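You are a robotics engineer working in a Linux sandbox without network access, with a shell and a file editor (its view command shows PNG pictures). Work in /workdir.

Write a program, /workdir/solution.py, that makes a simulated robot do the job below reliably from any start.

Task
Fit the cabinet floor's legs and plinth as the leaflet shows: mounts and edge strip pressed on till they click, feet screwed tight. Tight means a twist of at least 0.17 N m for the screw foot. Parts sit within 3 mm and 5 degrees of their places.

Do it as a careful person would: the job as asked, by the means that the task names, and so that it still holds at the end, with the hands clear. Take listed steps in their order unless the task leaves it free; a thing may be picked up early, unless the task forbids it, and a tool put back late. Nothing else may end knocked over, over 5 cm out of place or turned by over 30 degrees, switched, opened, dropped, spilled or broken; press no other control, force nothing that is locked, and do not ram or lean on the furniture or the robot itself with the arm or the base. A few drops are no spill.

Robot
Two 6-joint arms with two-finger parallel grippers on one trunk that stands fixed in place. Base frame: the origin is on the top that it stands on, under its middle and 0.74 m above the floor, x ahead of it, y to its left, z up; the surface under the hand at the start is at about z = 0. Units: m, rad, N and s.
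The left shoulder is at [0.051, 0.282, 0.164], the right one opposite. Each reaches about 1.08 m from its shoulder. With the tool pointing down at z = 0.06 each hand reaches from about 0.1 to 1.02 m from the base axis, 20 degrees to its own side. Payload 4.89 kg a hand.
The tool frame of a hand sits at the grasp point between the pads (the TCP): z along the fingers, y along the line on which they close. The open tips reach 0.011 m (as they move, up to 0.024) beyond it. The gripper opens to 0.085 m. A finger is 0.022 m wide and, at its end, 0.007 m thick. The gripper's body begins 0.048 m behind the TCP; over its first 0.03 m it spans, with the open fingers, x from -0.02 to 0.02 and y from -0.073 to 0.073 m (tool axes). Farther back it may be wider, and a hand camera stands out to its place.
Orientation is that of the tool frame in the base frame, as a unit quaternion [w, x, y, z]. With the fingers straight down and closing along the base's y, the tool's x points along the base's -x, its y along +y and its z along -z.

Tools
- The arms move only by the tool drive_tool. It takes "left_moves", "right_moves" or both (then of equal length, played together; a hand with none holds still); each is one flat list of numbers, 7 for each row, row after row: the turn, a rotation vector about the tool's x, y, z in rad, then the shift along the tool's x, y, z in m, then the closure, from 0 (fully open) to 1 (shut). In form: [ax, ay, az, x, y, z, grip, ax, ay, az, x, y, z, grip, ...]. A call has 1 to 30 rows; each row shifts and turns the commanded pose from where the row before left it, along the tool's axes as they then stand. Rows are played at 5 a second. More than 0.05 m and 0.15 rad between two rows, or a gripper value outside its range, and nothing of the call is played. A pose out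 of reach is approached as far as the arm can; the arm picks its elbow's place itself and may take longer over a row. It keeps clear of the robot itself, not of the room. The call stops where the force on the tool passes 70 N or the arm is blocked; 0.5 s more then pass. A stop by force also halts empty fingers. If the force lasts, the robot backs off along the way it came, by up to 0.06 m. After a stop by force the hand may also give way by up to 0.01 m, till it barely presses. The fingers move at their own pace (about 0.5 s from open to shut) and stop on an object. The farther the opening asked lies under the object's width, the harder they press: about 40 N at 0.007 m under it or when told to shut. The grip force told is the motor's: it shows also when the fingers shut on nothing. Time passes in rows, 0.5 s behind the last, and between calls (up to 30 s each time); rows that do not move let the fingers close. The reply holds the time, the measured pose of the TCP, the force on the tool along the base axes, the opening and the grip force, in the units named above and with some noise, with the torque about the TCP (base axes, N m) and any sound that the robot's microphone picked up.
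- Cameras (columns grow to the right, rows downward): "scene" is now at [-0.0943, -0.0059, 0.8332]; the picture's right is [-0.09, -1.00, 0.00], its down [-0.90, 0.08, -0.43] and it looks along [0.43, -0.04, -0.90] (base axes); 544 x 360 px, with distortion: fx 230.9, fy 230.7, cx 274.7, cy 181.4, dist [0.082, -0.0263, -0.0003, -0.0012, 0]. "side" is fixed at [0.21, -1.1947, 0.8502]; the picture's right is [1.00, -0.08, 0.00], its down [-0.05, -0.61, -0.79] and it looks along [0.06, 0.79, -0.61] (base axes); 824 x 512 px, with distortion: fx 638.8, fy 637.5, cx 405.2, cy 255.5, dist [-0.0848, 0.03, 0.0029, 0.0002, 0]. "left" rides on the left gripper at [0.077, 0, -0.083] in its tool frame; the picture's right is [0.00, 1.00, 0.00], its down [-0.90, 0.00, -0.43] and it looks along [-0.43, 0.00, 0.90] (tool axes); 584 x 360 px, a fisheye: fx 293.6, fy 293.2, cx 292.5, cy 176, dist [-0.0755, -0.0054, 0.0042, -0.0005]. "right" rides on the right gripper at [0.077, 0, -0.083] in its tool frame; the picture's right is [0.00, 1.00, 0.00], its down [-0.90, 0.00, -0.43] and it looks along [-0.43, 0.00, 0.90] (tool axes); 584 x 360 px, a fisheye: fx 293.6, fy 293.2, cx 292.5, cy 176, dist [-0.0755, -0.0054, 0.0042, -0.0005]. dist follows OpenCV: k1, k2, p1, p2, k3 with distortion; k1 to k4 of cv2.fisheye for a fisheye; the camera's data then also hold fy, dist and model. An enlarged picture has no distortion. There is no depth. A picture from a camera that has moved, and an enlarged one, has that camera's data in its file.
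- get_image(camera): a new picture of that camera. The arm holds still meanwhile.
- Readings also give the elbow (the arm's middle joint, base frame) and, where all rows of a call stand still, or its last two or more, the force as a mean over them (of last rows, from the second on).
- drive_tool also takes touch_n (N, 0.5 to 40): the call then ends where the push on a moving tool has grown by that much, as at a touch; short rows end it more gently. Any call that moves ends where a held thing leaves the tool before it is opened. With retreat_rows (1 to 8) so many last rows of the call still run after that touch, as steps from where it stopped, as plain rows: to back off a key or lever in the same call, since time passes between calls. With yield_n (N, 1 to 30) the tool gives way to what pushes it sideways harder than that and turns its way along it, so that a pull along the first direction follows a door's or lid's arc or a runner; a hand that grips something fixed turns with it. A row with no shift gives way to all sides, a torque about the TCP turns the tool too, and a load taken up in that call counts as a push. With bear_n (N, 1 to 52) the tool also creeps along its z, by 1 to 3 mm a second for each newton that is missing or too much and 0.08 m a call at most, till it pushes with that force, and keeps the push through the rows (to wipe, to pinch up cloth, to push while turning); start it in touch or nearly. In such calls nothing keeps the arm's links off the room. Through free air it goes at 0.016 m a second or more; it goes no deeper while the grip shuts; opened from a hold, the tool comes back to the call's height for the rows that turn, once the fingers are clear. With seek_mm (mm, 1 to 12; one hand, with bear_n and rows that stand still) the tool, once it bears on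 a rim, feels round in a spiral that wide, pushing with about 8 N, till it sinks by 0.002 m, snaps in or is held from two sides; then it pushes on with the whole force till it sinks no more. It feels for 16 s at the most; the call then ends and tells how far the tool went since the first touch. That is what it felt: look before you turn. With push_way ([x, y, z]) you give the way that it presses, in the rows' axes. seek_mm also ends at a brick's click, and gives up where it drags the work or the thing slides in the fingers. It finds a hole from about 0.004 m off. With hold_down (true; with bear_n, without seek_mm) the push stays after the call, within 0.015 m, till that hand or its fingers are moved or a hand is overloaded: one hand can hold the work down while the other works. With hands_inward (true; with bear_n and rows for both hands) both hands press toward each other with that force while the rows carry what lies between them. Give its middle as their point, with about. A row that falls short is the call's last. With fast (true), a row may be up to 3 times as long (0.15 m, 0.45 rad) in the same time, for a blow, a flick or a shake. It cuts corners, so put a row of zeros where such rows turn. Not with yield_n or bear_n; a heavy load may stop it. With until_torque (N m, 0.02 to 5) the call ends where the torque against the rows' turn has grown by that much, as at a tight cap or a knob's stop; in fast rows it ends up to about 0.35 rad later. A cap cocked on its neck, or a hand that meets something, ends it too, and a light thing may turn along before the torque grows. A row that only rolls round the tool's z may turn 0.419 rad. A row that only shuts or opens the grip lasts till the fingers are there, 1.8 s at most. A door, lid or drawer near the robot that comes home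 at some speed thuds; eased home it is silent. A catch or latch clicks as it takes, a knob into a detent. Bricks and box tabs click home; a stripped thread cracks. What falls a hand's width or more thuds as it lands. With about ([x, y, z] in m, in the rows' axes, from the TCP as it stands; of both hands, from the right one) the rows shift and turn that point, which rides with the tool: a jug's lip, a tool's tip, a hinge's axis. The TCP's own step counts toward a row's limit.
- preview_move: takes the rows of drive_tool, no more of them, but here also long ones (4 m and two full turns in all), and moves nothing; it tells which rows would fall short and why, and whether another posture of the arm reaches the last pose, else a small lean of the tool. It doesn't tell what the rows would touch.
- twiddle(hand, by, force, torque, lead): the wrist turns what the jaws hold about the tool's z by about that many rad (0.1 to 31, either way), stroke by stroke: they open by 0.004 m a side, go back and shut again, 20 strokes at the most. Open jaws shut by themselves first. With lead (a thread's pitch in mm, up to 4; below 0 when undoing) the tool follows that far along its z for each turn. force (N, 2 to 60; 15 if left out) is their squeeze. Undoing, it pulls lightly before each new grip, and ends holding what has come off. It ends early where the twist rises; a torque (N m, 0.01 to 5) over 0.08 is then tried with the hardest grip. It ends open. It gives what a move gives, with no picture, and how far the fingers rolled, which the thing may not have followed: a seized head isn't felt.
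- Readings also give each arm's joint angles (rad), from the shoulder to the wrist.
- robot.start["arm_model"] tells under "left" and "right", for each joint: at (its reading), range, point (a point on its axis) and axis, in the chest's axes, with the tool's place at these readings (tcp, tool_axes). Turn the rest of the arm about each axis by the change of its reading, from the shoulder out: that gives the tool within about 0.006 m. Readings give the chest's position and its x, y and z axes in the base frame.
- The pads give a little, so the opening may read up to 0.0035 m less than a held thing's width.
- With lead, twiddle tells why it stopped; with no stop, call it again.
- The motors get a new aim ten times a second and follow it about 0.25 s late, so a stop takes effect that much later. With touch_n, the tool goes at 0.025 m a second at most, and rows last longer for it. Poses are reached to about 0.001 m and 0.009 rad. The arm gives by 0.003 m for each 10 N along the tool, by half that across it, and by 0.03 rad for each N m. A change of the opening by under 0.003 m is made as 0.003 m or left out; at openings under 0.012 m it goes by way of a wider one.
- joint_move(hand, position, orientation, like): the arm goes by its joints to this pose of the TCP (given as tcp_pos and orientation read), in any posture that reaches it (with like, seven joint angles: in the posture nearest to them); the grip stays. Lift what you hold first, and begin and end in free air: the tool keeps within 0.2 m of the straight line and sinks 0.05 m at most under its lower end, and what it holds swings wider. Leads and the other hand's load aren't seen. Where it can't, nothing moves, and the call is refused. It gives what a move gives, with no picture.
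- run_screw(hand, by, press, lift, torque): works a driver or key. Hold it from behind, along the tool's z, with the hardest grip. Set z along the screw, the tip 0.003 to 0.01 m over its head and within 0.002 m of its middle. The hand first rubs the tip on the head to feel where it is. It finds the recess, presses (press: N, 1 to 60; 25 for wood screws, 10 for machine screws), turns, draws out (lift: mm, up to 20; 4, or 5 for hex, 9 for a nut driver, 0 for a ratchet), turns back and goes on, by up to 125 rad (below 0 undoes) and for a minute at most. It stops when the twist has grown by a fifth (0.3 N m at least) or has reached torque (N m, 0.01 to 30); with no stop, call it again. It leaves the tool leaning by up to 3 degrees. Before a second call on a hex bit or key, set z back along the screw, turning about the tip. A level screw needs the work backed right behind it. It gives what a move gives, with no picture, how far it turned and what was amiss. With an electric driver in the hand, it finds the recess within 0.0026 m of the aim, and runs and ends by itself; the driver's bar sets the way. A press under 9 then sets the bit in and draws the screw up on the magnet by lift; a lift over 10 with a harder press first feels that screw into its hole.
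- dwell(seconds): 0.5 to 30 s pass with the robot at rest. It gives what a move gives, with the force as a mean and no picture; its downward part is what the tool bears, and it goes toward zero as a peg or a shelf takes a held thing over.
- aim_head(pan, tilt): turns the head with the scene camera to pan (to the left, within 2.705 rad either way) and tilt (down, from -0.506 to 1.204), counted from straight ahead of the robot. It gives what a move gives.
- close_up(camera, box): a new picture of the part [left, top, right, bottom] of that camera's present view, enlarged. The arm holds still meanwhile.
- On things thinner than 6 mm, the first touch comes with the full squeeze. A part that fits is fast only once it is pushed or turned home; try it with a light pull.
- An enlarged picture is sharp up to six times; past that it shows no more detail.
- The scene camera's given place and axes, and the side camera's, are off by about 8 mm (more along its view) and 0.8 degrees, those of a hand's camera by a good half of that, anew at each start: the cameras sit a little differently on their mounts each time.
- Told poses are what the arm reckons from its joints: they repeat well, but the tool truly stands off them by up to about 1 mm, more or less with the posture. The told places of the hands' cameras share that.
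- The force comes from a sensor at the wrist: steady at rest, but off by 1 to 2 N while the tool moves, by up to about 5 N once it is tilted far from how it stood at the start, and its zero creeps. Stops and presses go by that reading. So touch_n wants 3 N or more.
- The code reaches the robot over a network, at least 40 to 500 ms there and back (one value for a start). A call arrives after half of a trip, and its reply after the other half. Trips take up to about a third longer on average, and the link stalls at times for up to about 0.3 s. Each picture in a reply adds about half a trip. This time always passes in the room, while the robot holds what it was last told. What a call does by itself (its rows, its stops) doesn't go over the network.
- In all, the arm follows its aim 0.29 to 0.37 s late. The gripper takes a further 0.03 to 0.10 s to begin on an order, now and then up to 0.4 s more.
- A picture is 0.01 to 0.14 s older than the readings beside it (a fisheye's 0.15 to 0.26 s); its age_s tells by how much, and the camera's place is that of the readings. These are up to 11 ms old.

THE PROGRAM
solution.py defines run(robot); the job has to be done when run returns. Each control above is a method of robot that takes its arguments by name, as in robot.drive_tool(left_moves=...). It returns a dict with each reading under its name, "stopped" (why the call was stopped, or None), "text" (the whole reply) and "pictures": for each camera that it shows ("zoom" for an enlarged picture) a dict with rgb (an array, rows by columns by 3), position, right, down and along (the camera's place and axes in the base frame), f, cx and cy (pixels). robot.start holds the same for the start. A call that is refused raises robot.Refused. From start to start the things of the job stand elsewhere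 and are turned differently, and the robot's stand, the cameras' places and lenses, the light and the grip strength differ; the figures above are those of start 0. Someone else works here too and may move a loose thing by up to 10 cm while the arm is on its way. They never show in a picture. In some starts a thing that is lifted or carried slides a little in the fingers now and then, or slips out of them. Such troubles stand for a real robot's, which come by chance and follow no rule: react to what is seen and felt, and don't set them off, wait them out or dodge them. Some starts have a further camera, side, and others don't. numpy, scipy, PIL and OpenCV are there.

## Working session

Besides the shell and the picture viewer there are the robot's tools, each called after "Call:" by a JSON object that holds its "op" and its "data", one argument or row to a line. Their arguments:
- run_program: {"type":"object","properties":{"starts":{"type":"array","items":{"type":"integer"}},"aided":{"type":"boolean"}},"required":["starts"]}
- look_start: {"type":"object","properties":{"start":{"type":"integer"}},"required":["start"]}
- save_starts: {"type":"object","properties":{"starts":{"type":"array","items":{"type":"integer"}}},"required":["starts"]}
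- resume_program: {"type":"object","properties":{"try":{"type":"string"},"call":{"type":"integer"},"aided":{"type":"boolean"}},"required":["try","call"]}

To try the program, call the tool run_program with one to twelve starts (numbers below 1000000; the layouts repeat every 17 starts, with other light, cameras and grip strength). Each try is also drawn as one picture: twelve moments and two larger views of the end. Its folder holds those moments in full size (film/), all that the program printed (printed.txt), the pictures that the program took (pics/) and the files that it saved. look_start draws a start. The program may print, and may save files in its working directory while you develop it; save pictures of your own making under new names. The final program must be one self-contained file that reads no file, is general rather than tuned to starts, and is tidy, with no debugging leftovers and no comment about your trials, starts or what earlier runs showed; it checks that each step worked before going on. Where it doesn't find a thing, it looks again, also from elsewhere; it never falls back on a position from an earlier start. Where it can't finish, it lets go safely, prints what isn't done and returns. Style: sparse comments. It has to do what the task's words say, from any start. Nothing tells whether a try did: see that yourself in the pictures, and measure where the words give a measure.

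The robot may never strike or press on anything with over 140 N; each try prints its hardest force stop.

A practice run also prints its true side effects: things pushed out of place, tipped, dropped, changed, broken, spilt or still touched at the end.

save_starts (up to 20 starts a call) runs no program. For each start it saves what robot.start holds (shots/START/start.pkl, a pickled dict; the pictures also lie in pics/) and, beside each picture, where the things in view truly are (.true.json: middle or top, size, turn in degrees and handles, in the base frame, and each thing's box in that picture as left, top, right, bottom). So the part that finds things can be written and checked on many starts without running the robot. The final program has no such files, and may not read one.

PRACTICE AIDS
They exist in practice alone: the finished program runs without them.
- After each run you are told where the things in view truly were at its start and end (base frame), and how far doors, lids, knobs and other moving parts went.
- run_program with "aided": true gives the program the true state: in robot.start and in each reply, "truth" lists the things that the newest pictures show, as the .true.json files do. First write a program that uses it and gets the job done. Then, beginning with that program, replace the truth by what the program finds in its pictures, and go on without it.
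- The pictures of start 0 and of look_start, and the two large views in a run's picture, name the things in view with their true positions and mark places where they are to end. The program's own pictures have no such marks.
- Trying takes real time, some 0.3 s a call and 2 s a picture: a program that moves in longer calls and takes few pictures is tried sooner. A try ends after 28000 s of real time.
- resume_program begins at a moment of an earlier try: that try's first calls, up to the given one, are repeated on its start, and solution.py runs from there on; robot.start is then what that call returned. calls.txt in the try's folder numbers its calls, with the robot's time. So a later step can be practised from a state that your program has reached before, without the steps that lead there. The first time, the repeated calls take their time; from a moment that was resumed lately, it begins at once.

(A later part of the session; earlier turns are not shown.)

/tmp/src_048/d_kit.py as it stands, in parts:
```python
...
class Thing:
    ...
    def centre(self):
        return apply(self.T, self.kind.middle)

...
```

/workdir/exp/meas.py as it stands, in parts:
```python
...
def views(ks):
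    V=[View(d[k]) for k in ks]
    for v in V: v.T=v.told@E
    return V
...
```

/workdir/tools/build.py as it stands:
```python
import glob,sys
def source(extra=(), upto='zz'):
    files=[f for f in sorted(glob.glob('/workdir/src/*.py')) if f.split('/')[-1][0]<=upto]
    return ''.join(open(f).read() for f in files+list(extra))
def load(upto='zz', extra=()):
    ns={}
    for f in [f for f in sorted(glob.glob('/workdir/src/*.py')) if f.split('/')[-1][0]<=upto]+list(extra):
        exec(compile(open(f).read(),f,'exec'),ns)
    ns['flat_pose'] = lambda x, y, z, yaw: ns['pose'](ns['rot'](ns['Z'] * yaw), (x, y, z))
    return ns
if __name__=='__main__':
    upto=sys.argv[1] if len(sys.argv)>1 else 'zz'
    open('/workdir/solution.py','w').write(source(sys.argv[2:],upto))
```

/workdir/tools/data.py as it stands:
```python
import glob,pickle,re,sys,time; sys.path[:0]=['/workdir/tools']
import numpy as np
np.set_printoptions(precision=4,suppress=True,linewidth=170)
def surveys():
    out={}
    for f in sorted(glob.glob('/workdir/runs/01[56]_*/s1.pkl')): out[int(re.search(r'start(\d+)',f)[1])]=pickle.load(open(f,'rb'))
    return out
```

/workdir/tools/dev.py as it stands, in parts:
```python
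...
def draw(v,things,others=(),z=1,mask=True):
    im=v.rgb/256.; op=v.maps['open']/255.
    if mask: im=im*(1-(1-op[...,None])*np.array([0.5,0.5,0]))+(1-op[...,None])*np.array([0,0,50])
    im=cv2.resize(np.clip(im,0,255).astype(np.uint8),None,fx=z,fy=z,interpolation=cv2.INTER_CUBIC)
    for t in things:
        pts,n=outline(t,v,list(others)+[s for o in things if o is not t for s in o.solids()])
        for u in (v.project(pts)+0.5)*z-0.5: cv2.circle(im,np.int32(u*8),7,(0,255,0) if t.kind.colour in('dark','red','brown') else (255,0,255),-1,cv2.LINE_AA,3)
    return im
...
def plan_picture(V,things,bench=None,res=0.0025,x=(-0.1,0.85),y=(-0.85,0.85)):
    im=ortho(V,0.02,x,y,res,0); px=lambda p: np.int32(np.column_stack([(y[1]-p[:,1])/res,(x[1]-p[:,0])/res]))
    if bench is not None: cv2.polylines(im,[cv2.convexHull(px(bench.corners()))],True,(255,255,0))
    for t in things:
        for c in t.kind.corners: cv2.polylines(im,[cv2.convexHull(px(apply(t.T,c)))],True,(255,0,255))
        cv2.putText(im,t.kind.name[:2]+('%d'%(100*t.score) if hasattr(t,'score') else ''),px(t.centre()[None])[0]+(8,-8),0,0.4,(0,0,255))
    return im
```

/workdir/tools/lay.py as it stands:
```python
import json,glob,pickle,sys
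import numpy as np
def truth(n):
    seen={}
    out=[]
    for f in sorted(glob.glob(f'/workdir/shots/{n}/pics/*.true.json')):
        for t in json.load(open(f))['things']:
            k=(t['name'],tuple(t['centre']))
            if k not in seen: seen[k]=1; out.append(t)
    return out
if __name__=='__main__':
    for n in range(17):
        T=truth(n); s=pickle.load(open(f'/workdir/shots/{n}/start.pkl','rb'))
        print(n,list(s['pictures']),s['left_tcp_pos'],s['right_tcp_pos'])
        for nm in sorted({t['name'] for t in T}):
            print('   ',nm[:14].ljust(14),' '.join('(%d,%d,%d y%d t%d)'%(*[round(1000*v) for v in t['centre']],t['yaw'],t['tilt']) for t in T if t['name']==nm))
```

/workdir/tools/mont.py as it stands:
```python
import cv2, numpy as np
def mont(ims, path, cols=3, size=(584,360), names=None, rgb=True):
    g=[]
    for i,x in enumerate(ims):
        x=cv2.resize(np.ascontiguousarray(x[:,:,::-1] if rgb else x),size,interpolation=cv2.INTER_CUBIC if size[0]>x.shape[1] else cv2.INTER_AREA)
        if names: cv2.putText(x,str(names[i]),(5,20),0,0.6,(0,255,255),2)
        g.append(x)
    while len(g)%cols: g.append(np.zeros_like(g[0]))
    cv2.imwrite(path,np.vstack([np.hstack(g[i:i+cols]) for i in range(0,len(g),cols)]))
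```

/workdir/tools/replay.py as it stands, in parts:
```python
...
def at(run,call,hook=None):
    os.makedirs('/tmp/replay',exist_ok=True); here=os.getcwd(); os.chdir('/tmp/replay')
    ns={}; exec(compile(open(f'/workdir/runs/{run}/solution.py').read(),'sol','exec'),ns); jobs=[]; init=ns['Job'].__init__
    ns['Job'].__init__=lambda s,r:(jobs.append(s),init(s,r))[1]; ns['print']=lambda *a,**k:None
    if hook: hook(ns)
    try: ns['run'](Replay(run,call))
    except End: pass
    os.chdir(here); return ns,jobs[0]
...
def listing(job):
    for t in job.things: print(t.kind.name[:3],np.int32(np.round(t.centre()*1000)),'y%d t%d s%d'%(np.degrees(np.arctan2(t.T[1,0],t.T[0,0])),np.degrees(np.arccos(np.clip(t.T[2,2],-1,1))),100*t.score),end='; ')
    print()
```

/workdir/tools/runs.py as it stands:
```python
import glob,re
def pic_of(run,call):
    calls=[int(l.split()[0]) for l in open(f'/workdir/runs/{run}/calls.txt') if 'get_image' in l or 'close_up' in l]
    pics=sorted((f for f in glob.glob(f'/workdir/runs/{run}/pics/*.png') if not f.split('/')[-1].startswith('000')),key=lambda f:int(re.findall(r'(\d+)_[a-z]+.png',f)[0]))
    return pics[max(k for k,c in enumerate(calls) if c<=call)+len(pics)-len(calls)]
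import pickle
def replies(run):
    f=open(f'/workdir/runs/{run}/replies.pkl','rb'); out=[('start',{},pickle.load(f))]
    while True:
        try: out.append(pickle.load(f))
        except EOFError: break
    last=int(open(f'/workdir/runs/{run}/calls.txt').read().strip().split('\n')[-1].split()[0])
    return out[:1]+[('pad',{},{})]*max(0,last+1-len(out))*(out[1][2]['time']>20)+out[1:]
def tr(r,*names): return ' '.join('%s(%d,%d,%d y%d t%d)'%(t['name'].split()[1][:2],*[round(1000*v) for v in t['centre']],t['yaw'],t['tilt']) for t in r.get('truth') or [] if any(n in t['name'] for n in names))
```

Call:
{"op": "run_program", "data": {
  "starts": [76,77,78,79,80,81,82,83,84,85,86,87],
  "aided": true
}}

```text
start 76: the program ran to its end; ended at 1126 s after 486 calls; force stops 0; side effects: none; picture: runs/049_start76/film.png
truly, at the start (base frame, m): cabinet floor panel middle [0.33, -0.05, 0.012], turned -90.0 degrees; plinth clip middle [0.556, 0.286, 0.015], turned 89.0 degrees; plinth clip middle [0.575, -0.311, 0.015], turned -8.0 degrees; plinth board middle [0.34, 0.16, 0.047], turned 0.0 degrees; leg mount middle [0.308, 0.404, 0.02], turned -12.0 degrees; screw foot middle [0.185, 0.275, 0.028], turned -55.0 degrees; leg mount middle [0.4, -0.286, 0.029], turned 179.0 degrees; screw foot middle [0.034, -0.262, 0.028], turned -156.0 degrees; leg mount middle [0.167, 0.011, 0.02], turned -121.0 degrees; screw foot middle [0.4, 0.383, 0.028], turned 3.0 degrees; leg mount middle [0.228, -0.261, 0.031], turned -173.0 degrees; screw foot middle [0.166, -0.527, 0.028], turned 21.0 degrees; plinth edge strip middle [0.34, -0.26, 0.008], turned 0.0 degrees; leaflet middle [0.655, -0.027, 0.133], turned -92.0 degrees
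truly, at the end (base frame, m): cabinet floor panel middle [0.329, -0.05, 0.012], turned -90.0 degrees; plinth clip middle [0.261, -0.154, 0.041], turned -91.0 degrees; plinth clip middle [0.262, 0.056, 0.041], turned -91.0 degrees; plinth board middle [0.237, -0.049, 0.069], turned -90.0 degrees; leg mount middle [0.277, -0.154, 0.041], turned -91.0 degrees; screw foot middle [0.381, -0.155, 0.083], turned -90.0 degrees; leg mount middle [0.382, 0.055, 0.041], turned -91.0 degrees; screw foot middle [0.278, 0.056, 0.083], turned -115.0 degrees; leg mount middle [0.278, 0.056, 0.041], turned 89.0 degrees; screw foot middle [0.382, 0.055, 0.083], turned -40.0 degrees; leg mount middle [0.381, -0.155, 0.041], turned 89.0 degrees; screw foot middle [0.277, -0.154, 0.083], turned -175.0 degrees; plinth edge strip middle [0.237, -0.049, 0.103], turned 90.0 degrees
All parts are fitted.

start 77: the program ran to its end; ended at 1071 s after 556 calls; force stops 0; side effects: none; picture: runs/049_start77/film.png
truly, at the start (base frame, m): cabinet floor panel middle [0.213, -0.012, 0.012], turned -95.0 degrees; plinth clip middle [0.461, 0.332, 0.015], turned 176.0 degrees; plinth clip middle [0.406, -0.275, 0.015], turned -170.0 degrees; plinth board middle [0.34, 0.21, 0.047], turned 0.0 degrees; leg mount middle [0.285, 0.437, 0.02], turned 81.0 degrees; screw foot middle [0.359, 0.523, 0.028], turned -53.0 degrees; leg mount middle [0.484, -0.392, 0.02], turned -178.0 degrees; screw foot middle [0.249, -0.49, 0.028], turned -116.0 degrees; leg mount middle [0.345, 0.29, 0.044], turned -90.0 degrees; screw foot middle [0.606, 0.337, 0.028], turned 129.0 degrees; leg mount middle [0.451, -0.005, 0.021], turned 122.0 degrees; screw foot middle [0.411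, -0.368, 0.02], turned 133.0 degrees; plinth edge strip middle [0.34, -0.21, 0.008], turned 0.0 degrees; leaflet middle [0.637, 0.03, 0.133], turned -85.0 degrees
truly, at the end (base frame, m): cabinet floor panel middle [0.27, -0.017, 0.012], turned -95.0 degrees; plinth clip middle [0.213, 0.093, 0.041], turned -96.0 degrees; plinth clip middle [0.193, -0.116, 0.041], turned -96.0 degrees; plinth board middle [0.179, -0.009, 0.069], turned -95.0 degrees; leg mount middle [0.208, -0.117, 0.041], turned -96.0 degrees; screw foot middle [0.208, -0.117, 0.083], turned -17.0 degrees; leg mount middle [0.228, 0.092, 0.041], turned -97.0 degrees; screw foot middle [0.312, -0.127, 0.083], turned -2.0 degrees; leg mount middle [0.332, 0.082, 0.041], turned -96.0 degrees; screw foot middle [0.332, 0.082, 0.083], turned 98.0 degrees; leg mount middle [0.312, -0.127, 0.041], turned 84.0 degrees; screw foot middle [0.228, 0.092, 0.083], turned -46.0 degrees; plinth edge strip middle [0.178, -0.009, 0.103], turned 85.0 degrees
All parts are fitted.

start 78: the program ran to its end; ended at 1055 s after 502 calls; force stops 0; side effects: none; picture: runs/049_start78/film.png
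truly, at the start (base frame, m): cabinet floor panel middle [0.349, -0.161, 0.012], turned 101.0 degrees; plinth clip middle [0.489, 0.134, 0.015], turned 62.0 degrees; plinth clip middle [0.414, -0.456, 0.015], turned 173.0 degrees; plinth board middle [0.34, 0.06, 0.047], turned 0.0 degrees; leg mount middle [0.182, -0.133, 0.02], turned 99.0 degrees; screw foot middle [0.104, 0.086, 0.028], turned -134.0 degrees; leg mount middle [0.527, -0.458, 0.02], turned 119.0 degrees; screw foot middle [0.424, -0.598, 0.028], turned -77.0 degrees; leg mount middle [0.272, 0.295, 0.02], turned 61.0 degrees; screw foot middle [0.625, 0.13, 0.028], turned 17.0 degrees; leg mount middle [0.184, -0.248, 0.02], turned 25.0 degrees; screw foot middle [0.153, -0.567, 0.028], turned -78.0 degrees; plinth edge strip middle [0.357, -0.374, 0.008], turned -6.0 degrees; leaflet middle [0.655, -0.186, 0.133], turned -91.0 degrees
truly, at the end (base frame, m): cabinet floor panel middle [0.349, -0.16, 0.012], turned 101.0 degrees; plinth clip middle [0.396, -0.045, 0.041], turned 100.0 degrees; plinth clip middle [0.434, -0.251, 0.041], turned 100.0 degrees; plinth board middle [0.439, -0.142, 0.069], turned -79.0 degrees; leg mount middle [0.381, -0.047, 0.041], turned -80.0 degrees; screw foot middle [0.419, -0.254, 0.083], turned -121.0 degrees; leg mount middle [0.317, -0.274, 0.041], turned -80.0 degrees; screw foot middle [0.381, -0.047, 0.083], turned 3.0 degrees; leg mount middle [0.419, -0.254, 0.041], turned -80.0 degrees; screw foot middle [0.278, -0.067, 0.083], turned 33.0 degrees; leg mount middle [0.278, -0.067, 0.041], turned -80.0 degrees; screw foot middle [0.317, -0.274, 0.083], turned 61.0 degrees; plinth edge strip middle [0.439, -0.142, 0.103], turned -79.0 degrees
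All parts are fitted.

start 79: the program ran to its end; ended at 1176 s after 529 calls; force stops 0; side effects: none; picture: runs/049_start79/film.png
truly, at the start (base frame, m): cabinet floor panel middle [0.296, 0.013, 0.012], turned 9.0 degrees; plinth clip middle [0.552, 0.356, 0.015], turned -49.0 degrees; plinth clip middle [0.498, -0.316, 0.015], turned 163.0 degrees; plinth board middle [0.34, 0.26, 0.047], turned 0.0 degrees; leg mount middle [0.276, 0.289, 0.045], turned 0.0 degrees; screw foot middle [0.201, 0.425, 0.028], turned 116.0 degrees; leg mount middle [0.243, -0.428, 0.02], turned 56.0 degrees; screw foot middle [0.355, -0.394, 0.028], turned -62.0 degrees; leg mount middle [0.309, 0.538, 0.02], turned 170.0 degrees; screw foot middle [0.402, 0.475, 0.028], turned 61.0 degrees; leg mount middle [0.17, -0.338, 0.02], turned -17.0 degrees; screw foot middle [0.556, -0.22, 0.028], turned 167.0 degrees; plinth edge strip middle [0.225, -0.15, 0.008], turned 3.0 degrees; leaflet middle [0.649, 0.053, 0.133], turned -97.0 degrees; taped screw carton middle [0.71, -0.5, 0.03], turned -98.0 degrees
truly, at the end (base frame, m): cabinet floor panel middle [0.295, 0.014, 0.012], turned 9.0 degrees; plinth clip middle [0.202, -0.069, 0.041], turned 9.0 degrees; plinth clip middle [0.41, -0.036, 0.041], turned 8.0 degrees; plinth board middle [0.311, -0.077, 0.069], turned 9.0 degrees; leg mount middle [0.183, 0.048, 0.041], turned 8.0 degrees; screw foot middle [0.2, -0.054, 0.083], turned -175.0 degrees; leg mount middle [0.391, 0.081, 0.041], turned 9.0 degrees; screw foot middle [0.391, 0.081, 0.083], turned -30.0 degrees; leg mount middle [0.408, -0.021, 0.041], turned -172.0 degrees; screw foot middle [0.183, 0.048, 0.083], turned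 -11.0 degrees; leg mount middle [0.2, -0.054, 0.041], turned 8.0 degrees; screw foot middle [0.408, -0.021, 0.083], turned 177.0 degrees; plinth edge strip middle [0.311, -0.077, 0.103], turned -171.0 degrees
Setback: no way was found to move a mount
Setback: the right arm was held up (stopped in row 15 (right hand): the held thing left the tool; the commanded pose is now the measured one)
All parts are fitted.

start 80: the program ran to its end; ended at 976 s after 487 calls; force stops 0; side effects: none; picture: runs/049_start80/film.png
truly, at the start (base frame, m): cabinet floor panel middle [0.33, 0.15, 0.012], turned -90.0 degrees; plinth clip middle [0.511, 0.425, 0.015], turned -34.0 degrees; plinth clip middle [0.047, -0.116, 0.015], turned 84.0 degrees; plinth board middle [0.34, 0.36, 0.047], turned 0.0 degrees; leg mount middle [0.255, 0.44, 0.044], turned -90.0 degrees; screw foot middle [0.146, 0.522, 0.028], turned -165.0 degrees; leg mount middle [0.469, -0.246, 0.02], turned -100.0 degrees; screw foot middle [0.34, -0.299, 0.028], turned 30.0 degrees; leg mount middle [0.147, 0.176, 0.02], turned -23.0 degrees; screw foot middle [0.406, 0.524, 0.028], turned -165.0 degrees; leg mount middle [0.437, -0.183, 0.02], turned -37.0 degrees; screw foot middle [0.345, -0.225, 0.036], turned -90.0 degrees; plinth edge strip middle [0.327, -0.058, 0.008], turned 0.0 degrees; leaflet middle [0.622, 0.08, 0.133], turned -92.0 degrees
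truly, at the end (base frame, m): cabinet floor panel middle [0.329, 0.15, 0.012], turned -90.0 degrees; plinth clip middle [0.262, 0.255, 0.041], turned -91.0 degrees; plinth clip middle [0.262, 0.045, 0.041], turned -91.0 degrees; plinth board middle [0.238, 0.149, 0.069], turned -90.0 degrees; leg mount middle [0.381, 0.045, 0.041], turned -91.0 degrees; screw foot middle [0.277, 0.255, 0.083], turned 101.0 degrees; leg mount middle [0.277, 0.255, 0.041], turned -91.0 degrees; screw foot middle [0.381, 0.255, 0.083], turned 105.0 degrees; leg mount middle [0.381, 0.255, 0.041], turned -91.0 degrees; screw foot middle [0.381, 0.045, 0.083], turned 121.0 degrees; leg mount middle [0.277, 0.045, 0.041], turned -91.0 degrees; screw foot middle [0.277, 0.045, 0.083], turned -63.0 degrees; plinth edge strip middle [0.237, 0.149, 0.103], turned 90.0 degrees
All parts are fitted.

start 81: the program ran to its end; ended at 1142 s after 515 calls; force stops 0; side effects: none; picture: runs/049_start81/film.png
truly, at the start (base frame, m): cabinet floor panel middle [0.261, -0.012, 0.012], turned -180.0 degrees; plinth clip middle [0.546, 0.201, 0.015], turned 95.0 degrees; plinth clip middle [0.476, -0.392, 0.015], turned 45.0 degrees; plinth board middle [0.34, 0.16, 0.047], turned 0.0 degrees; leg mount middle [0.527, 0.293, 0.02], turned 38.0 degrees; screw foot middle [0.187, 0.343, 0.028], turned -138.0 degrees; leg mount middle [0.275, -0.521, 0.02], turned -63.0 degrees; screw foot middle [0.178, -0.48, 0.02], turned -39.0 degrees; leg mount middle [0.423, 0.336, 0.02], turned -12.0 degrees; screw foot middle [0.335, 0.405, 0.02], turned 28.0 degrees; leg mount middle [0.183, -0.302, 0.02], turned 138.0 degrees; screw foot middle [0.105, -0.203, 0.028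], turned 88.0 degrees; plinth edge strip middle [0.34, -0.26, 0.008], turned 0.0 degrees; leaflet middle [0.634, -0.12, 0.133], turned -88.0 degrees; taped screw carton middle [0.71, -0.6, 0.03], turned -98.0 degrees
truly, at the end (base frame, m): cabinet floor panel middle [0.261, -0.012, 0.012], turned -180.0 degrees; plinth clip middle [0.366, 0.055, 0.041], turned 180.0 degrees; plinth clip middle [0.156, 0.055, 0.041], turned 180.0 degrees; plinth board middle [0.26, 0.08, 0.069], turned 0.0 degrees; leg mount middle [0.366, 0.04, 0.041], turned 179.0 degrees; screw foot middle [0.366, -0.064, 0.083], turned -17.0 degrees; leg mount middle [0.156, -0.064, 0.041], turned -1.0 degrees; screw foot middle [0.156, -0.064, 0.083], turned 3.0 degrees; leg mount middle [0.156, 0.04, 0.041], turned -1.0 degrees; screw foot middle [0.156, 0.04, 0.083], turned 50.0 degrees; leg mount middle [0.366, -0.064, 0.041], turned 179.0 degrees; screw foot middle [0.366, 0.04, 0.083], turned 132.0 degrees; plinth edge strip middle [0.26, 0.08, 0.103], turned -180.0 degrees
All parts are fitted.

start 82: the program ran to its end; ended at 1057 s after 520 calls; force stops 0; side effects: none; picture: runs/049_start82/film.png
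truly, at the start (base frame, m): cabinet floor panel middle [0.247, -0.074, 0.012], turned -28.0 degrees; plinth clip middle [0.511, 0.215, 0.015], turned -133.0 degrees; plinth clip middle [0.245, -0.576, 0.015], turned -118.0 degrees; plinth board middle [0.34, 0.11, 0.047], turned 0.0 degrees; leg mount middle [0.186, 0.153, 0.02], turned 26.0 degrees; screw foot middle [0.117, 0.302, 0.028], turned -81.0 degrees; leg mount middle [0.527, -0.374, 0.02], turned 97.0 degrees; screw foot middle [0.477, -0.462, 0.028], turned 83.0 degrees; leg mount middle [0.345, 0.19, 0.044], turned -90.0 degrees; screw foot middle [0.293, 0.366, 0.028], turned 169.0 degrees; leg mount middle [0.27, -0.284, 0.028], turned -19.0 degrees; screw foot middle [0.419, -0.403, 0.02], turned 83.0 degrees; plinth edge strip middle [0.256, -0.316, 0.008], turned 7.0 degrees; leaflet middle [0.642, -0.11, 0.133], turned -85.0 degrees; taped screw carton middle [0.71, -0.65, 0.03], turned -98.0 degrees
truly, at the end (base frame, m): cabinet floor panel middle [0.247, -0.076, 0.012], turned -28.0 degrees; plinth clip middle [0.123, -0.086, 0.041], turned -28.0 degrees; plinth clip middle [0.308, -0.184, 0.041], turned -28.0 degrees; plinth board middle [0.204, -0.157, 0.069], turned -28.0 degrees; leg mount middle [0.13, -0.072, 0.041], turned -28.0 degrees; screw foot middle [0.13, -0.072, 0.083], turned -47.0 degrees; leg mount middle [0.315, -0.171, 0.041], turned -29.0 degrees; screw foot middle [0.364, -0.079, 0.083], turned 149.0 degrees; leg mount middle [0.364, -0.079, 0.041], turned 151.0 degrees; screw foot middle [0.179, 0.02, 0.083], turned 100.0 degrees; leg mount middle [0.179, 0.02, 0.041], turned 151.0 degrees; screw foot middle [0.315, -0.171, 0.083], turned -62.0 degrees; plinth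 edge strip middle [0.204, -0.157, 0.103], turned -28.0 degrees
All parts are fitted.

start 83: the program ran to its end; ended at 1053 s after 526 calls; force stops 0; side effects: none; picture: runs/049_start83/film.png
truly, at the start (base frame, m): cabinet floor panel middle [0.332, 0.142, 0.012], turned 0.0 degrees; plinth clip middle [0.304, 0.627, 0.015], turned 137.0 degrees; plinth clip middle [0.485, -0.154, 0.015], turned 96.0 degrees; plinth board middle [0.34, 0.36, 0.047], turned 0.0 degrees; leg mount middle [0.255, 0.44, 0.044], turned -90.0 degrees; screw foot middle [0.187, 0.542, 0.028], turned 108.0 degrees; leg mount middle [0.3, -0.067, 0.02], turned 60.0 degrees; screw foot middle [0.345, -0.324, 0.028], turned -7.0 degrees; leg mount middle [0.146, 0.313, 0.02], turned -143.0 degrees; screw foot middle [0.468, 0.492, 0.028], turned 6.0 degrees; leg mount middle [0.194, -0.211, 0.02], turned 11.0 degrees; screw foot middle [0.401, -0.053, 0.028], turned -8.0 degrees; plinth edge strip middle [0.157, -0.148, 0.008], turned 81.0 degrees; taped screw carton middle [0.71, -0.4, 0.03], turned -98.0 degrees
truly, at the end (base frame, m): cabinet floor panel middle [0.332, 0.142, 0.012], turned 0.0 degrees; plinth clip middle [0.228, 0.074, 0.041], turned 0.0 degrees; plinth clip middle [0.438, 0.076, 0.041], turned 0.0 degrees; plinth board middle [0.332, 0.05, 0.069], turned -179.0 degrees; leg mount middle [0.438, 0.091, 0.041], turned 180.0 degrees; screw foot middle [0.227, 0.193, 0.083], turned 152.0 degrees; leg mount middle [0.437, 0.195, 0.041], turned 179.0 degrees; screw foot middle [0.227, 0.089, 0.083], turned 20.0 degrees; leg mount middle [0.227, 0.089, 0.041], turned 180.0 degrees; screw foot middle [0.437, 0.195, 0.083], turned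 -32.0 degrees; leg mount middle [0.227, 0.193, 0.041], turned 179.0 degrees; screw foot middle [0.438, 0.091, 0.083], turned 23.0 degrees; plinth edge strip middle [0.332, 0.05, 0.103], turned 1.0 degrees
Setback: a clip was not gripped well
All parts are fitted.

start 84: the program ran to its end; ended at 1145 s after 525 calls; force stops 0; side effects: none; picture: runs/049_start84/film.png
truly, at the start (base frame, m): cabinet floor panel middle [0.287, 0.015, 0.012], turned -2.0 degrees; plinth clip middle [0.493, 0.343, 0.015], turned -178.0 degrees; plinth clip middle [0.632, -0.239, 0.015], turned 61.0 degrees; plinth board middle [0.34, 0.26, 0.047], turned 0.0 degrees; leg mount middle [0.186, 0.388, 0.02], turned 122.0 degrees; screw foot middle [0.202, 0.504, 0.028], turned 99.0 degrees; leg mount middle [0.507, -0.243, 0.02], turned -50.0 degrees; screw foot middle [0.255, -0.384, 0.028], turned 47.0 degrees; leg mount middle [0.261, 0.177, 0.023], turned -82.0 degrees; screw foot middle [0.345, 0.425, 0.036], turned -90.0 degrees; leg mount middle [0.15, -0.184, 0.028], turned -155.0 degrees; screw foot middle [0.146, -0.266, 0.028], turned 165.0 degrees; plinth edge strip middle [0.276, -0.155, 0.008], turned -2.0 degrees; taped screw carton middle [0.71, -0.5, 0.03], turned -98.0 degrees; leaflet middle [0.617, 0.066, 0.133], turned -91.0 degrees
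truly, at the end (base frame, m): cabinet floor panel middle [0.287, 0.014, 0.012], turned -2.0 degrees; plinth clip middle [0.179, -0.049, 0.041], turned -3.0 degrees; plinth clip middle [0.389, -0.057, 0.041], turned -3.0 degrees; plinth board middle [0.284, -0.077, 0.069], turned -2.0 degrees; leg mount middle [0.184, 0.07, 0.041], turned -3.0 degrees; screw foot middle [0.184, 0.07, 0.083], turned 119.0 degrees; leg mount middle [0.394, 0.062, 0.041], turned -3.0 degrees; screw foot middle [0.18, -0.034, 0.083], turned 71.0 degrees; leg mount middle [0.18, -0.034, 0.041], turned -3.0 degrees; screw foot middle [0.394, 0.062, 0.083], turned -144.0 degrees; leg mount middle [0.39, -0.042, 0.041], turned -3.0 degrees; screw foot middle [0.39, -0.042, 0.083], turned 158.0 degrees; plinth edge strip middle [0.284, -0.078, 0.103], turned -2.0 degrees
Setback: a foot was not gripped well
Setback: no way was found to move a strip
All parts are fitted.

start 85: the program ran to its end; ended at 1034 s after 502 calls; force stops 0; side effects: none; picture: runs/049_start85/film.png
truly, at the start (base frame, m): cabinet floor panel middle [0.275, -0.049, 0.012], turned -8.0 degrees; plinth clip middle [0.429, 0.306, 0.015], turned -164.0 degrees; plinth clip middle [0.437, -0.383, 0.015], turned -164.0 degrees; plinth board middle [0.34, 0.16, 0.047], turned 0.0 degrees; leg mount middle [0.503, 0.247, 0.02], turned -124.0 degrees; screw foot middle [0.469, 0.4, 0.028], turned 24.0 degrees; leg mount middle [0.172, -0.38, 0.02], turned -93.0 degrees; screw foot middle [0.369, -0.521, 0.028], turned 119.0 degrees; leg mount middle [0.226, 0.416, 0.02], turned -164.0 degrees; screw foot middle [0.329, 0.388, 0.028], turned 80.0 degrees; leg mount middle [0.399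, -0.238, 0.032], turned 7.0 degrees; screw foot middle [0.223, -0.479, 0.028], turned 49.0 degrees; plinth edge strip middle [0.272, -0.261, 0.008], turned -170.0 degrees; leaflet middle [0.638, -0.111, 0.133], turned -95.0 degrees; taped screw carton middle [0.71, -0.6, 0.03], turned -98.0 degrees
truly, at the end (base frame, m): cabinet floor panel middle [0.275, -0.051, 0.012], turned -8.0 degrees; plinth clip middle [0.369, -0.132, 0.041], turned -8.0 degrees; plinth clip middle [0.161, -0.102, 0.041], turned -8.0 degrees; plinth board middle [0.262, -0.141, 0.069], turned -8.0 degrees; leg mount middle [0.371, -0.117, 0.041], turned 172.0 degrees; screw foot middle [0.179, 0.016, 0.083], turned -40.0 degrees; leg mount middle [0.163, -0.087, 0.041], turned 171.0 degrees; screw foot middle [0.387, -0.014, 0.083], turned -150.0 degrees; leg mount middle [0.179, 0.016, 0.041], turned 171.0 degrees; screw foot middle [0.371, -0.117, 0.083], turned 61.0 degrees; leg mount middle [0.387, -0.014, 0.041], turned 171.0 degrees; screw foot middle [0.163, -0.087, 0.083], turned 69.0 degrees; plinth edge strip middle [0.262, -0.142, 0.103], turned -8.0 degrees
Setback: the right arm was held up (stopped in row 6 (right hand): the held thing left the tool; the commanded pose is now the measured one)
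All parts are fitted.

start 86: the program ran to its end; ended at 1083 s after 552 calls; force stops 0; side effects: none; picture: runs/049_start86/film.png
truly, at the start (base frame, m): cabinet floor panel middle [0.228, -0.171, 0.012], turned -13.0 degrees; plinth clip middle [0.479, 0.163, 0.015], turned 53.0 degrees; plinth clip middle [0.513, -0.504, 0.015], turned -83.0 degrees; plinth board middle [0.34, 0.06, 0.047], turned 0.0 degrees; leg mount middle [0.344, 0.301, 0.02], turned 1.0 degrees; screw foot middle [0.108, 0.225, 0.028], turned 17.0 degrees; leg mount middle [0.298, -0.362, 0.02], turned 89.0 degrees; screw foot middle [0.192, -0.579, 0.028], turned 51.0 degrees; leg mount middle [0.444, 0.28, 0.02], turned -171.0 degrees; screw foot middle [0.196, 0.158, 0.028], turned 142.0 degrees; leg mount middle [0.195, -0.359, 0.02], turned -73.0 degrees; screw foot middle [0.343, -0.594, 0.028], turned 52.0 degrees; plinth edge strip middle [0.488, -0.268, 0.008], turned -92.0 degrees; leaflet middle [0.633, -0.103, 0.133], turned -89.0 degrees; taped screw carton middle [0.71, -0.7, 0.03], turned -98.0 degrees
truly, at the end (base frame, m): cabinet floor panel middle [0.229, -0.171, 0.012], turned -13.0 degrees; plinth clip middle [0.316, -0.26, 0.041], turned -13.0 degrees; plinth clip middle [0.111, -0.213, 0.041], turned -13.0 degrees; plinth board middle [0.208, -0.261, 0.069], turned -13.0 degrees; leg mount middle [0.32, -0.245, 0.041], turned -14.0 degrees; screw foot middle [0.32, -0.245, 0.083], turned -38.0 degrees; leg mount middle [0.138, -0.097, 0.041], turned 167.0 degrees; screw foot middle [0.115, -0.199, 0.083], turned -39.0 degrees; leg mount middle [0.343, -0.144, 0.041], turned -14.0 degrees; screw foot middle [0.343, -0.144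, 0.083], turned 117.0 degrees; leg mount middle [0.115, -0.199, 0.041], turned -13.0 degrees; screw foot middle [0.138, -0.097, 0.083], turned 171.0 degrees; plinth edge strip middle [0.208, -0.261, 0.103], turned 167.0 degrees
All parts are fitted.

start 87: the program ran to its end; ended at 148 s after 55 calls; force stops 0; side effects: pl plinth is still touched; picture: runs/049_start87/film.png
truly, at the start (base frame, m): cabinet floor panel middle [0.199, 0.16, 0.012], turned -84.0 degrees; plinth clip middle [0.546, 0.557, 0.015], turned 31.0 degrees; plinth clip middle [0.51, -0.226, 0.015], turned 22.0 degrees; plinth board middle [0.34, 0.36, 0.047], turned 0.0 degrees; leg mount middle [0.387, 0.245, 0.023], turned -96.0 degrees; screw foot middle [0.403, 0.472, 0.028], turned 117.0 degrees; leg mount middle [0.145, -0.176, 0.02], turned -82.0 degrees; screw foot middle [0.229, -0.292, 0.028], turned -164.0 degrees; leg mount middle [0.174, 0.549, 0.02], turned 49.0 degrees; screw foot middle [0.472, 0.297, 0.028], turned 107.0 degrees; leg mount middle [0.438, 0.102, 0.023], turned -3.0 degrees; screw foot middle [0.34, -0.335, 0.028], turned -26.0 degrees; plinth edge strip middle [0.351, -0.07, 0.008], turned -2.0 degrees; leaflet middle [0.629, 0.091, 0.133], turned -93.0 degrees
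truly, at the end (base frame, m): cabinet floor panel middle [0.199, 0.16, 0.012], turned -84.0 degrees; plinth clip middle [0.546, 0.557, 0.015], turned 31.0 degrees; plinth clip middle [0.51, -0.226, 0.015], turned 22.0 degrees; plinth board middle [0.345, 0.36, 0.05], turned 1.0 degrees; leg mount middle [0.387, 0.245, 0.023], turned -96.0 degrees; screw foot middle [0.403, 0.472, 0.028], turned 117.0 degrees; leg mount middle [0.145, -0.176, 0.02], turned -82.0 degrees; screw foot middle [0.229, -0.292, 0.028], turned -164.0 degrees; leg mount middle [0.174, 0.549, 0.02], turned 49.0 degrees; screw foot middle [0.472, 0.297, 0.028], turned 107.0 degrees; leg mount middle [0.438, 0.102, 0.023], turned -3.0 degrees; screw foot middle [0.34, -0.335, 0.028], turned -26.0 degrees; plinth edge strip middle [0.351, -0.07, 0.008], turned -2.0 degrees
Stopped: the left arm was held up (stopped in row 6 (left hand): the arm was blocked (upper arm on something outside); the commanded pose is now the measured one)
Not done: a mount is not fitted; a mount is not fitted; a mount is not fitted; a mount is not fitted; a clip is not fitted; a clip is not fitted; a foot is not fitted; a foot is not fitted; a foot is not fitted; a foot is not fitted; a board is not fitted; a strip is not fitted
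```

```bash
cd /workdir && cat runs/049_start87/log.txt | cut -c1-260 | tail -40; cat runs/049_start87/calls.txt | cut -c1-150 | tail -32; sed -n 1,60p tools/past.py
```

```text
  105 #36 look (197.3,162.0,76.3) True 
  131 #49 look (197.3,162.0,76.3) True 
  143 #53      l {} 11 p (432.1,592.4,341.9) F [0.5, -0.1, 0.7] T [0.05, 0.08, 0.02] gap 0.0852 q5 2.19  stopped in row 6 (left hand): the arm was blocked (upper arm on something outside); the commanded pose is now 
  143 #53 survey SETBACK the left arm was held up (stopped in row 6 (left hand): the arm was blocked (upper arm on something outside); the commanded pose is now the measured one)
  148 #55 finish loose 0 
  148 #55 cpu 19.900808009
24 78.6 s drive_tool
25 79.0 s get_image
26 82.0 s drive_tool
27 82.3 s get_image
28 93.0 s drive_tool
29 95.4 s drive_tool
30 95.7 s get_image
31 98.5 s drive_tool
32 98.9 s get_image
33 101.7 s drive_tool
34 102.0 s get_image
35 105.1 s drive_tool
36 105.4 s get_image
37 110.5 s drive_tool
38 110.9 s get_image
39 114.3 s drive_tool
40 114.7 s get_image
41 117.7 s drive_tool
42 118.0 s get_image
43 120.8 s drive_tool
44 121.2 s get_image
45 124.0 s drive_tool
46 124.3 s get_image
47 127.1 s drive_tool
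48 130.7 s drive_tool
49 131.1 s get_image
50 138.3 s drive_tool
51 140.5 s drive_tool
52 140.9 s get_image
53 143.2 s drive_tool
54 145.8 s drive_tool
55 148.0 s drive_tool
"""job_at(run, call): the program's model at the last checkpoint before a call; view_at(job, call): that call's picture."""
import sys,glob,os; sys.path[:0]=['/workdir/tools']
from dev import *
import build as _b; NS=_b.load(); globals().update(NS)
from runs import replies, pic_of
import dev; dev.__dict__.update(NS); KINDS.update({k:NS[v.name.upper()] for k,v in KINDS.items()})
class Fake:
    Refused=Exception
    def __init__(s,R): s.start=R[0][2]
def job_at(run,call):
    R=replies(run); s=Job(Fake(R)); s.R,s.run=R,run
    cks=[int(f.split('_')[-1][:-4]) for f in glob.glob(f'/workdir/runs/{run}/ck_*.pkl')]
    ck=pickle.load(open(f'/workdir/runs/{run}/ck_{max([c for c in cks if c<=call] or [min(cks)])}.pkl','rb'))
    s.things=[Thing(NS[k],T,sc) for k,T,sc in ck['things']]; s.panel=s.of(PANEL)[0]
    s.top,s.fixtures=Solid(*ck['top']),[Solid(*f) for f in ck['fixtures']]
    for k,(i,k.place,k.done,k.turned) in ((k,v) for k,v in zip(s.slots,ck['slots'])): k.part=None if i is None else s.things[i]
    for h,v in zip(s.hands,ck['hands']): h.eye.T,h.eye.tone,h.opening,_=v; h.eye.casts=[h.eye.tone]*7
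    goto(s,call); return s
def goto(s,call):
    for n,kw,o in s.R[max(1,call-30):call+1]:
        if n!='get_image': s.state.update(o)
def view_at(s,call):
    goto(s,call); n,kw,o=s.R[call]; assert n=='get_image',call
    h=s.hands[kw['camera']=='right']; p=dict(o['pictures'][h.side]); p['rgb']=cv2.imread(pic_of(s.run,call))[:,:,::-1]
    return View(p,h.T@CAMERA,h.eye,POST+h.shape(True)+h.other.shape(False))
def truth_at(s,call,kind):
    for c in range(call,0,-1):
        t=[t for t in true_things(s.R[c][2].get('truth') or []) if t.kind is kind]
        if t: return t
def images(s,a,b): return [c for c in range(a,b+1) if s.R[c][0]=='get_image']
def save(ims,cols=3,size=(584,360),names=None):
    if os.path.exists('/workdir/v/a.png'): os.remove('/workdir/v/a.png')
    mont(ims,'/workdir/v/a.png',cols,size,names)
```

View /workdir/runs/049_start87/film.png

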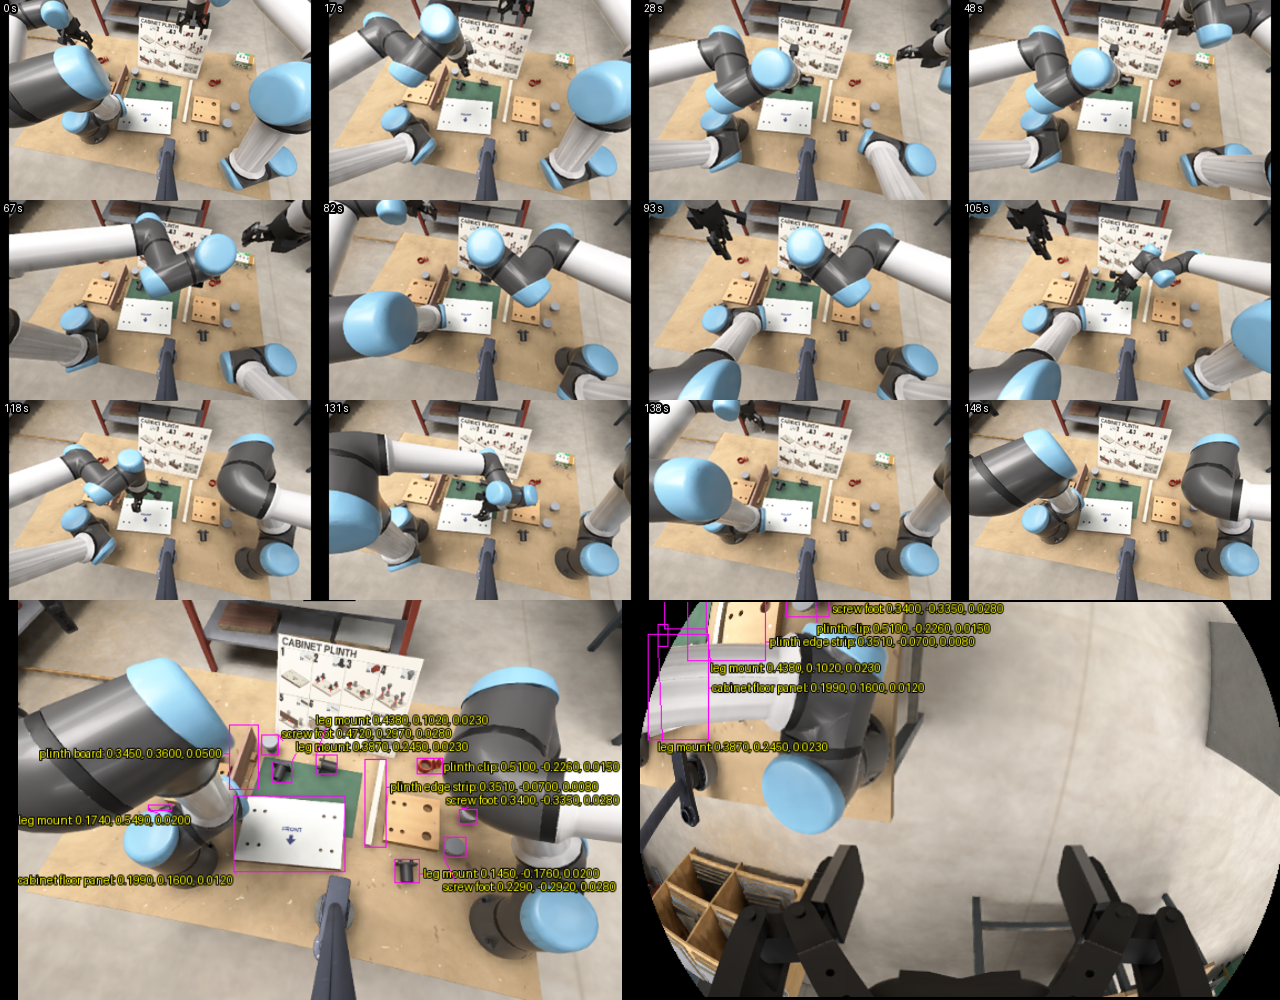

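```bash
cd /workdir && cat tools/replay.py | head -40; cat exp/c4.py | head -40; cat tools/dev.py | head -70
```

```text
"""Offline: ns, job = at(run, call) replays a run's own solution.py up to a call; from_ck loads a checkpoint into the present source."""
import sys,os,re,glob,pickle; sys.path[:0]=['/workdir/tools']
import numpy as np, cv2
from runs import replies, tr
import build
np.set_printoptions(precision=4,suppress=True,linewidth=170)
class End(BaseException): pass
class Replay:
    class Refused(Exception): pass
    def __init__(s,run,upto=10**9):
        s.R=replies(run); s.k=0; s.upto=upto; s.run=run
        s.pics=iter(sorted((f for f in glob.glob(f'/workdir/runs/{run}/pics/*.png') if not f.split('/')[-1].startswith('000')),key=lambda f:int(re.findall(r'(\d+)_[a-z]+.png',f)[0])))
        s.start=s.R[0][2]
        for c,p in s.start['pictures'].items(): p['rgb']=cv2.imread(f'/workdir/runs/{run}/pics/000_{c}.png')[...,::-1].copy()
    def __getattr__(s,name):
        def call(**kw):
            s.k+=1
            if s.k>s.upto or s.k>=len(s.R): raise End()
            n,k0,r=s.R[s.k]; assert n==name,(s.k,n,name); r=dict(r); r['pictures']={c:dict(p,rgb=cv2.imread(next(s.pics))[...,::-1].copy()) for c,p in r['pictures'].items()}
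            return r
        return call
def at(run,call,hook=None):
    os.makedirs('/tmp/replay',exist_ok=True); here=os.getcwd(); os.chdir('/tmp/replay')
    ns={}; exec(compile(open(f'/workdir/runs/{run}/solution.py').read(),'sol','exec'),ns); jobs=[]; init=ns['Job'].__init__
    ns['Job'].__init__=lambda s,r:(jobs.append(s),init(s,r))[1]; ns['print']=lambda *a,**k:None
    if hook: hook(ns)
    try: ns['run'](Replay(run,call))
    except End: pass
    os.chdir(here); return ns,jobs[0]
def from_ck(run,call=None):
    from mock import Mock
    import mock
    cks=sorted(int(re.findall(r'ck_(\d+)',f)[0]) for f in glob.glob(f'/workdir/runs/{run}/ck_*.pkl')); call=call or cks[-1]
    ck=pickle.load(open(f'/workdir/runs/{run}/ck_{call}.pkl','rb')); os.makedirs('/tmp/replay',exist_ok=True); here=os.getcwd(); os.chdir('/tmp/replay')
    ns=build.load(extra=['/workdir/exp/dbg.py']); os.chdir(here); R=Mock(int(run.split('start')[1])%17); R.start=ck['start']; R.r.update(ck['state']); job=ns['Job'](R); ns['restore'](job,ck)
    R.T={h.side:h.T for h in job.hands}; return ns,job
def listing(job):
    for t in job.things: print(t.kind.name[:3],np.int32(np.round(t.centre()*1000)),'y%d t%d s%d'%(np.degrees(np.arctan2(t.T[1,0],t.T[0,0])),np.degrees(np.arccos(np.clip(t.T[2,2],-1,1))),100*t.score),end='; ')
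    print()
import sys; sys.path[:0]=['/workdir/tools']
from past import *
np.set_printoptions(precision=3,suppress=True,linewidth=170)
def surveyed(run):
    s=job_at(run,0); R=s.R
    last=min([int(l.split()[1][1:]) for l in open(f'runs/{run}/log.txt') if ' survey ' in l])
    for h in s.hands: h.eye.casts=[]
    s.views=[view_at(s,c) for c in images(s,1,last)]
    return s
if __name__=='__main__':
    s=surveyed(sys.argv[1]); known=s.of(BOARD)+s.of(LEAFLET)
    s.views=s.views[:14]
    P=Thing(PANEL,s.panel.T)
    f=find(BLOCK,s.views,s.top,known,2)
    for t in f: print(t.centre(),t.score,t.backing)
    V=facing_views(Thing(BLOCK,shift(0.33,0.35,0)),s.views)[:4]
    save([draw(v,f) for v in V]+[np.uint8(255*v.colour('wood'))[...,None].repeat(3,2) for v in V],4,(438,270))
import sys,os; sys.path[:0]=['/workdir/tools']
from data import *
from mont import mont
import build; globals().update(build.load())
from lay import truth
KINDS={'cabinet':PANEL,'leg mount':MOUNT,'plinth clip':CLIP,'screw foot':FOOT,'plinth board':BOARD,'plinth edge':STRIP}
def true_things(tr):
    out=[]
    for t in tr:
        for k,K in KINDS.items():
            if t['name'].startswith(k):
                T=flat_pose(*t['centre'],math.radians(t['yaw']))@pose(tipped(t['tilt']))@shift(*-K.middle)
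                if not any(o.kind is K and np.linalg.norm(o.centre()-t['centre'])<0.012 for o in out): out.append(Thing(K,T))
    return out
def robot_mask(arms,q,side,gap=FULL_GAP):
    out=[capsule((0,0,0),(-0.1,0,0.85),0.045),capsule((0,0,0.01),(0,0,0.08),0.05)]
    for s,a in arms.items():
        T,links=a.links(q[s])
        out+=[capsule(p[0],r[0],rad*0.85) for p,r,rad in links[:9 if s!=side else 6]]+[capsule(a.shoulder*(1,1,0.1),a.shoulder,0.065)]
        b=ROUGH_HAND if s!=side else hand_balls(gap)
        out+=[Solid(T[0]@shift(*r[:3]),(0,0,0),grow=r[3]) for r in b if r[0]<0.04 or s!=side]
    return out
def survey_views(n,d):
    st=pickle.load(open(f'/workdir/shots/{n%17}/start.pkl','rb')); arms={s:Arm(s,st) for s in('left','right')}; eyes={s:Eye() for s in arms}
    V=[View(p,eyes[p['side']],robot_mask(arms,p['q'],p['side'])) for p in d['views']]
    for v,p in zip(V,d['views']): v.tag=p['tag']
    return V,eyes
def draw(v,things,others=(),z=1,mask=True):
    im=v.rgb/256.; op=v.maps['open']/255.
    if mask: im=im*(1-(1-op[...,None])*np.array([0.5,0.5,0]))+(1-op[...,None])*np.array([0,0,50])
    im=cv2.resize(np.clip(im,0,255).astype(np.uint8),None,fx=z,fy=z,interpolation=cv2.INTER_CUBIC)
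    for t in things:
        pts,n=outline(t,v,list(others)+[s for o in things if o is not t for s in o.solids()])
        for u in (v.project(pts)+0.5)*z-0.5: cv2.circle(im,np.int32(u*8),7,(0,255,0) if t.kind.colour in('dark','red','brown') else (255,0,255),-1,cv2.LINE_AA,3)
    return im
def calibrated(n,d):
    st=pickle.load(open(f'/workdir/shots/{n%17}/start.pkl','rb')); arms={s:Arm(s,st) for s in('left','right')}; eyes={s:Eye() for s in arms}
    for s,T in pickle.load(open('/workdir/exp/eyes.pkl','rb'))[n].items(): eyes[s].T=T
    V=[View(p,eyes[p['side']],robot_mask(arms,p['q'],p['side'])) for p in d['views']]
    for v,p in zip(V,d['views']): v.tag=p['tag']
    return V
def ortho(V,z,x=(-0.1,0.85),y=(-0.75,0.75),res=0.001,grid=0.05):
    gy,gx=np.meshgrid(np.arange(y[1],y[0],-res),np.arange(x[1],x[0],-res)); P=np.dstack([gx,gy,0*gx+z]); acc=0; W=1e-9
    for v in V:
        uv=v.project(P); w=v.shows('open',uv)*(0.4/np.linalg.norm(P-v.T[:3,3],axis=2))**12*((v.T[2,3]-z)/np.linalg.norm(P-v.T[:3,3],axis=2))**20
        acc=acc+sample(v.rgb,uv)/256.*w[...,None]; W=W+w[...,None]
    im=(acc/W).astype(np.uint8)
    if grid:
        for a in np.arange(math.ceil(x[0]/grid)*grid,x[1],grid):
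            r=int(round((x[1]-a)/res)); im[min(r,len(im)-1),::4]=(0,0,255); cv2.putText(im,'%d'%round(a*1000),(0,r),0,0.35,(0,0,255))
        for b in np.arange(math.ceil(y[0]/grid)*grid,y[1],grid):
            c=int(round((y[1]-b)/res)); im[::4,min(c,im.shape[1]-1)]=(0,0,255); cv2.putText(im,'%d'%round(b*1000),(c,10),0,0.35,(0,0,255))
    return im
def plan_picture(V,things,bench=None,res=0.0025,x=(-0.1,0.85),y=(-0.85,0.85)):
    im=ortho(V,0.02,x,y,res,0); px=lambda p: np.int32(np.column_stack([(y[1]-p[:,1])/res,(x[1]-p[:,0])/res]))
    if bench is not None: cv2.polylines(im,[cv2.convexHull(px(bench.corners()))],True,(255,255,0))
    for t in things:
        for c in t.kind.corners: cv2.polylines(im,[cv2.convexHull(px(apply(t.T,c)))],True,(255,0,255))
        cv2.putText(im,t.kind.name[:2]+('%d'%(100*t.score) if hasattr(t,'score') else ''),px(t.centre()[None])[0]+(8,-8),0,0.4,(0,0,255))
    return im
```

```bash
cd /workdir && cat > exp/r1.py <<'E'
import sys; sys.path[:0]=['/workdir/tools']
from replay import *
import dev
run,call=sys.argv[1],int(sys.argv[2])
def hook(ns):
    old=ns['find']
    def f(kind,*a,**k):
        o=old(kind,*a,**k); print(kind.name,len(a[0]),[(np.round(t.centre(),3),round(t.score,2)) for t in o]); return o
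    ns['find']=f
ns,job=at(run,call,hook); listing(job); dev.__dict__.update({k:v for k,v in ns.items() if k[0]!='_' and k not in('print','run')})
print([ (h.side,h.q,h.low) for h in job.hands])
cv2.imwrite('/workdir/v/a.png',dev.plan_picture(job.views,job.things,job.top)[...,::-1])
dev.mont([dev.draw(v,job.things) for v in job.views[:12]],'/workdir/v/b.png',4,(438,270))
E
OMP_NUM_THREADS=1 python exp/r1.py 049_start87 52
```

```text
panel 4 [(array([0.625, 0.028, 0.011]), np.float64(0.54)), (array([ 0.716, -0.038,  0.012]), np.float64(0.45))]
board 4 []
leaflet 4 [(array([0.582, 0.024, 0.133]), np.float32(0.62)), (array([ 0.702, -0.12 ,  0.133]), np.float32(0.61))]
panel 8 [(array([0.629, 0.029, 0.012]), np.float64(0.54))]
board 8 []
leaflet 8 [(array([ 0.738, -0.036,  0.133]), np.float32(0.72)), (array([ 0.522, -0.006,  0.133]), np.float32(0.55))]
panel 11 [(array([0.197, 0.162, 0.007]), np.float64(0.87))]
board 11 [(array([0.337, 0.36 , 0.046]), np.float64(0.58)), (array([0.194, 0.361, 0.046]), np.float64(0.52))]
leaflet 11 [(array([0.606, 0.084, 0.133]), np.float32(0.68)), (array([ 0.69 , -0.084,  0.133]), np.float32(0.67))]
pan [197 162   7] y-84 t0 s87; lea [606  84 133] y81 t0 s67; 
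[('left', array([-0.407, -0.234,  1.944,  2.121,  1.405,  2.765]), array([-2.8771, -1.5681,  0.3   , -1.0619,  0.35  , -2.9643])), ('right', array([-1.803, -0.297,  1.499,  1.196,  1.569,  1.234]), array([-2.8771, -1.5681,  0.3   , -1.0619,  0.35  , -2.9643]))]
```

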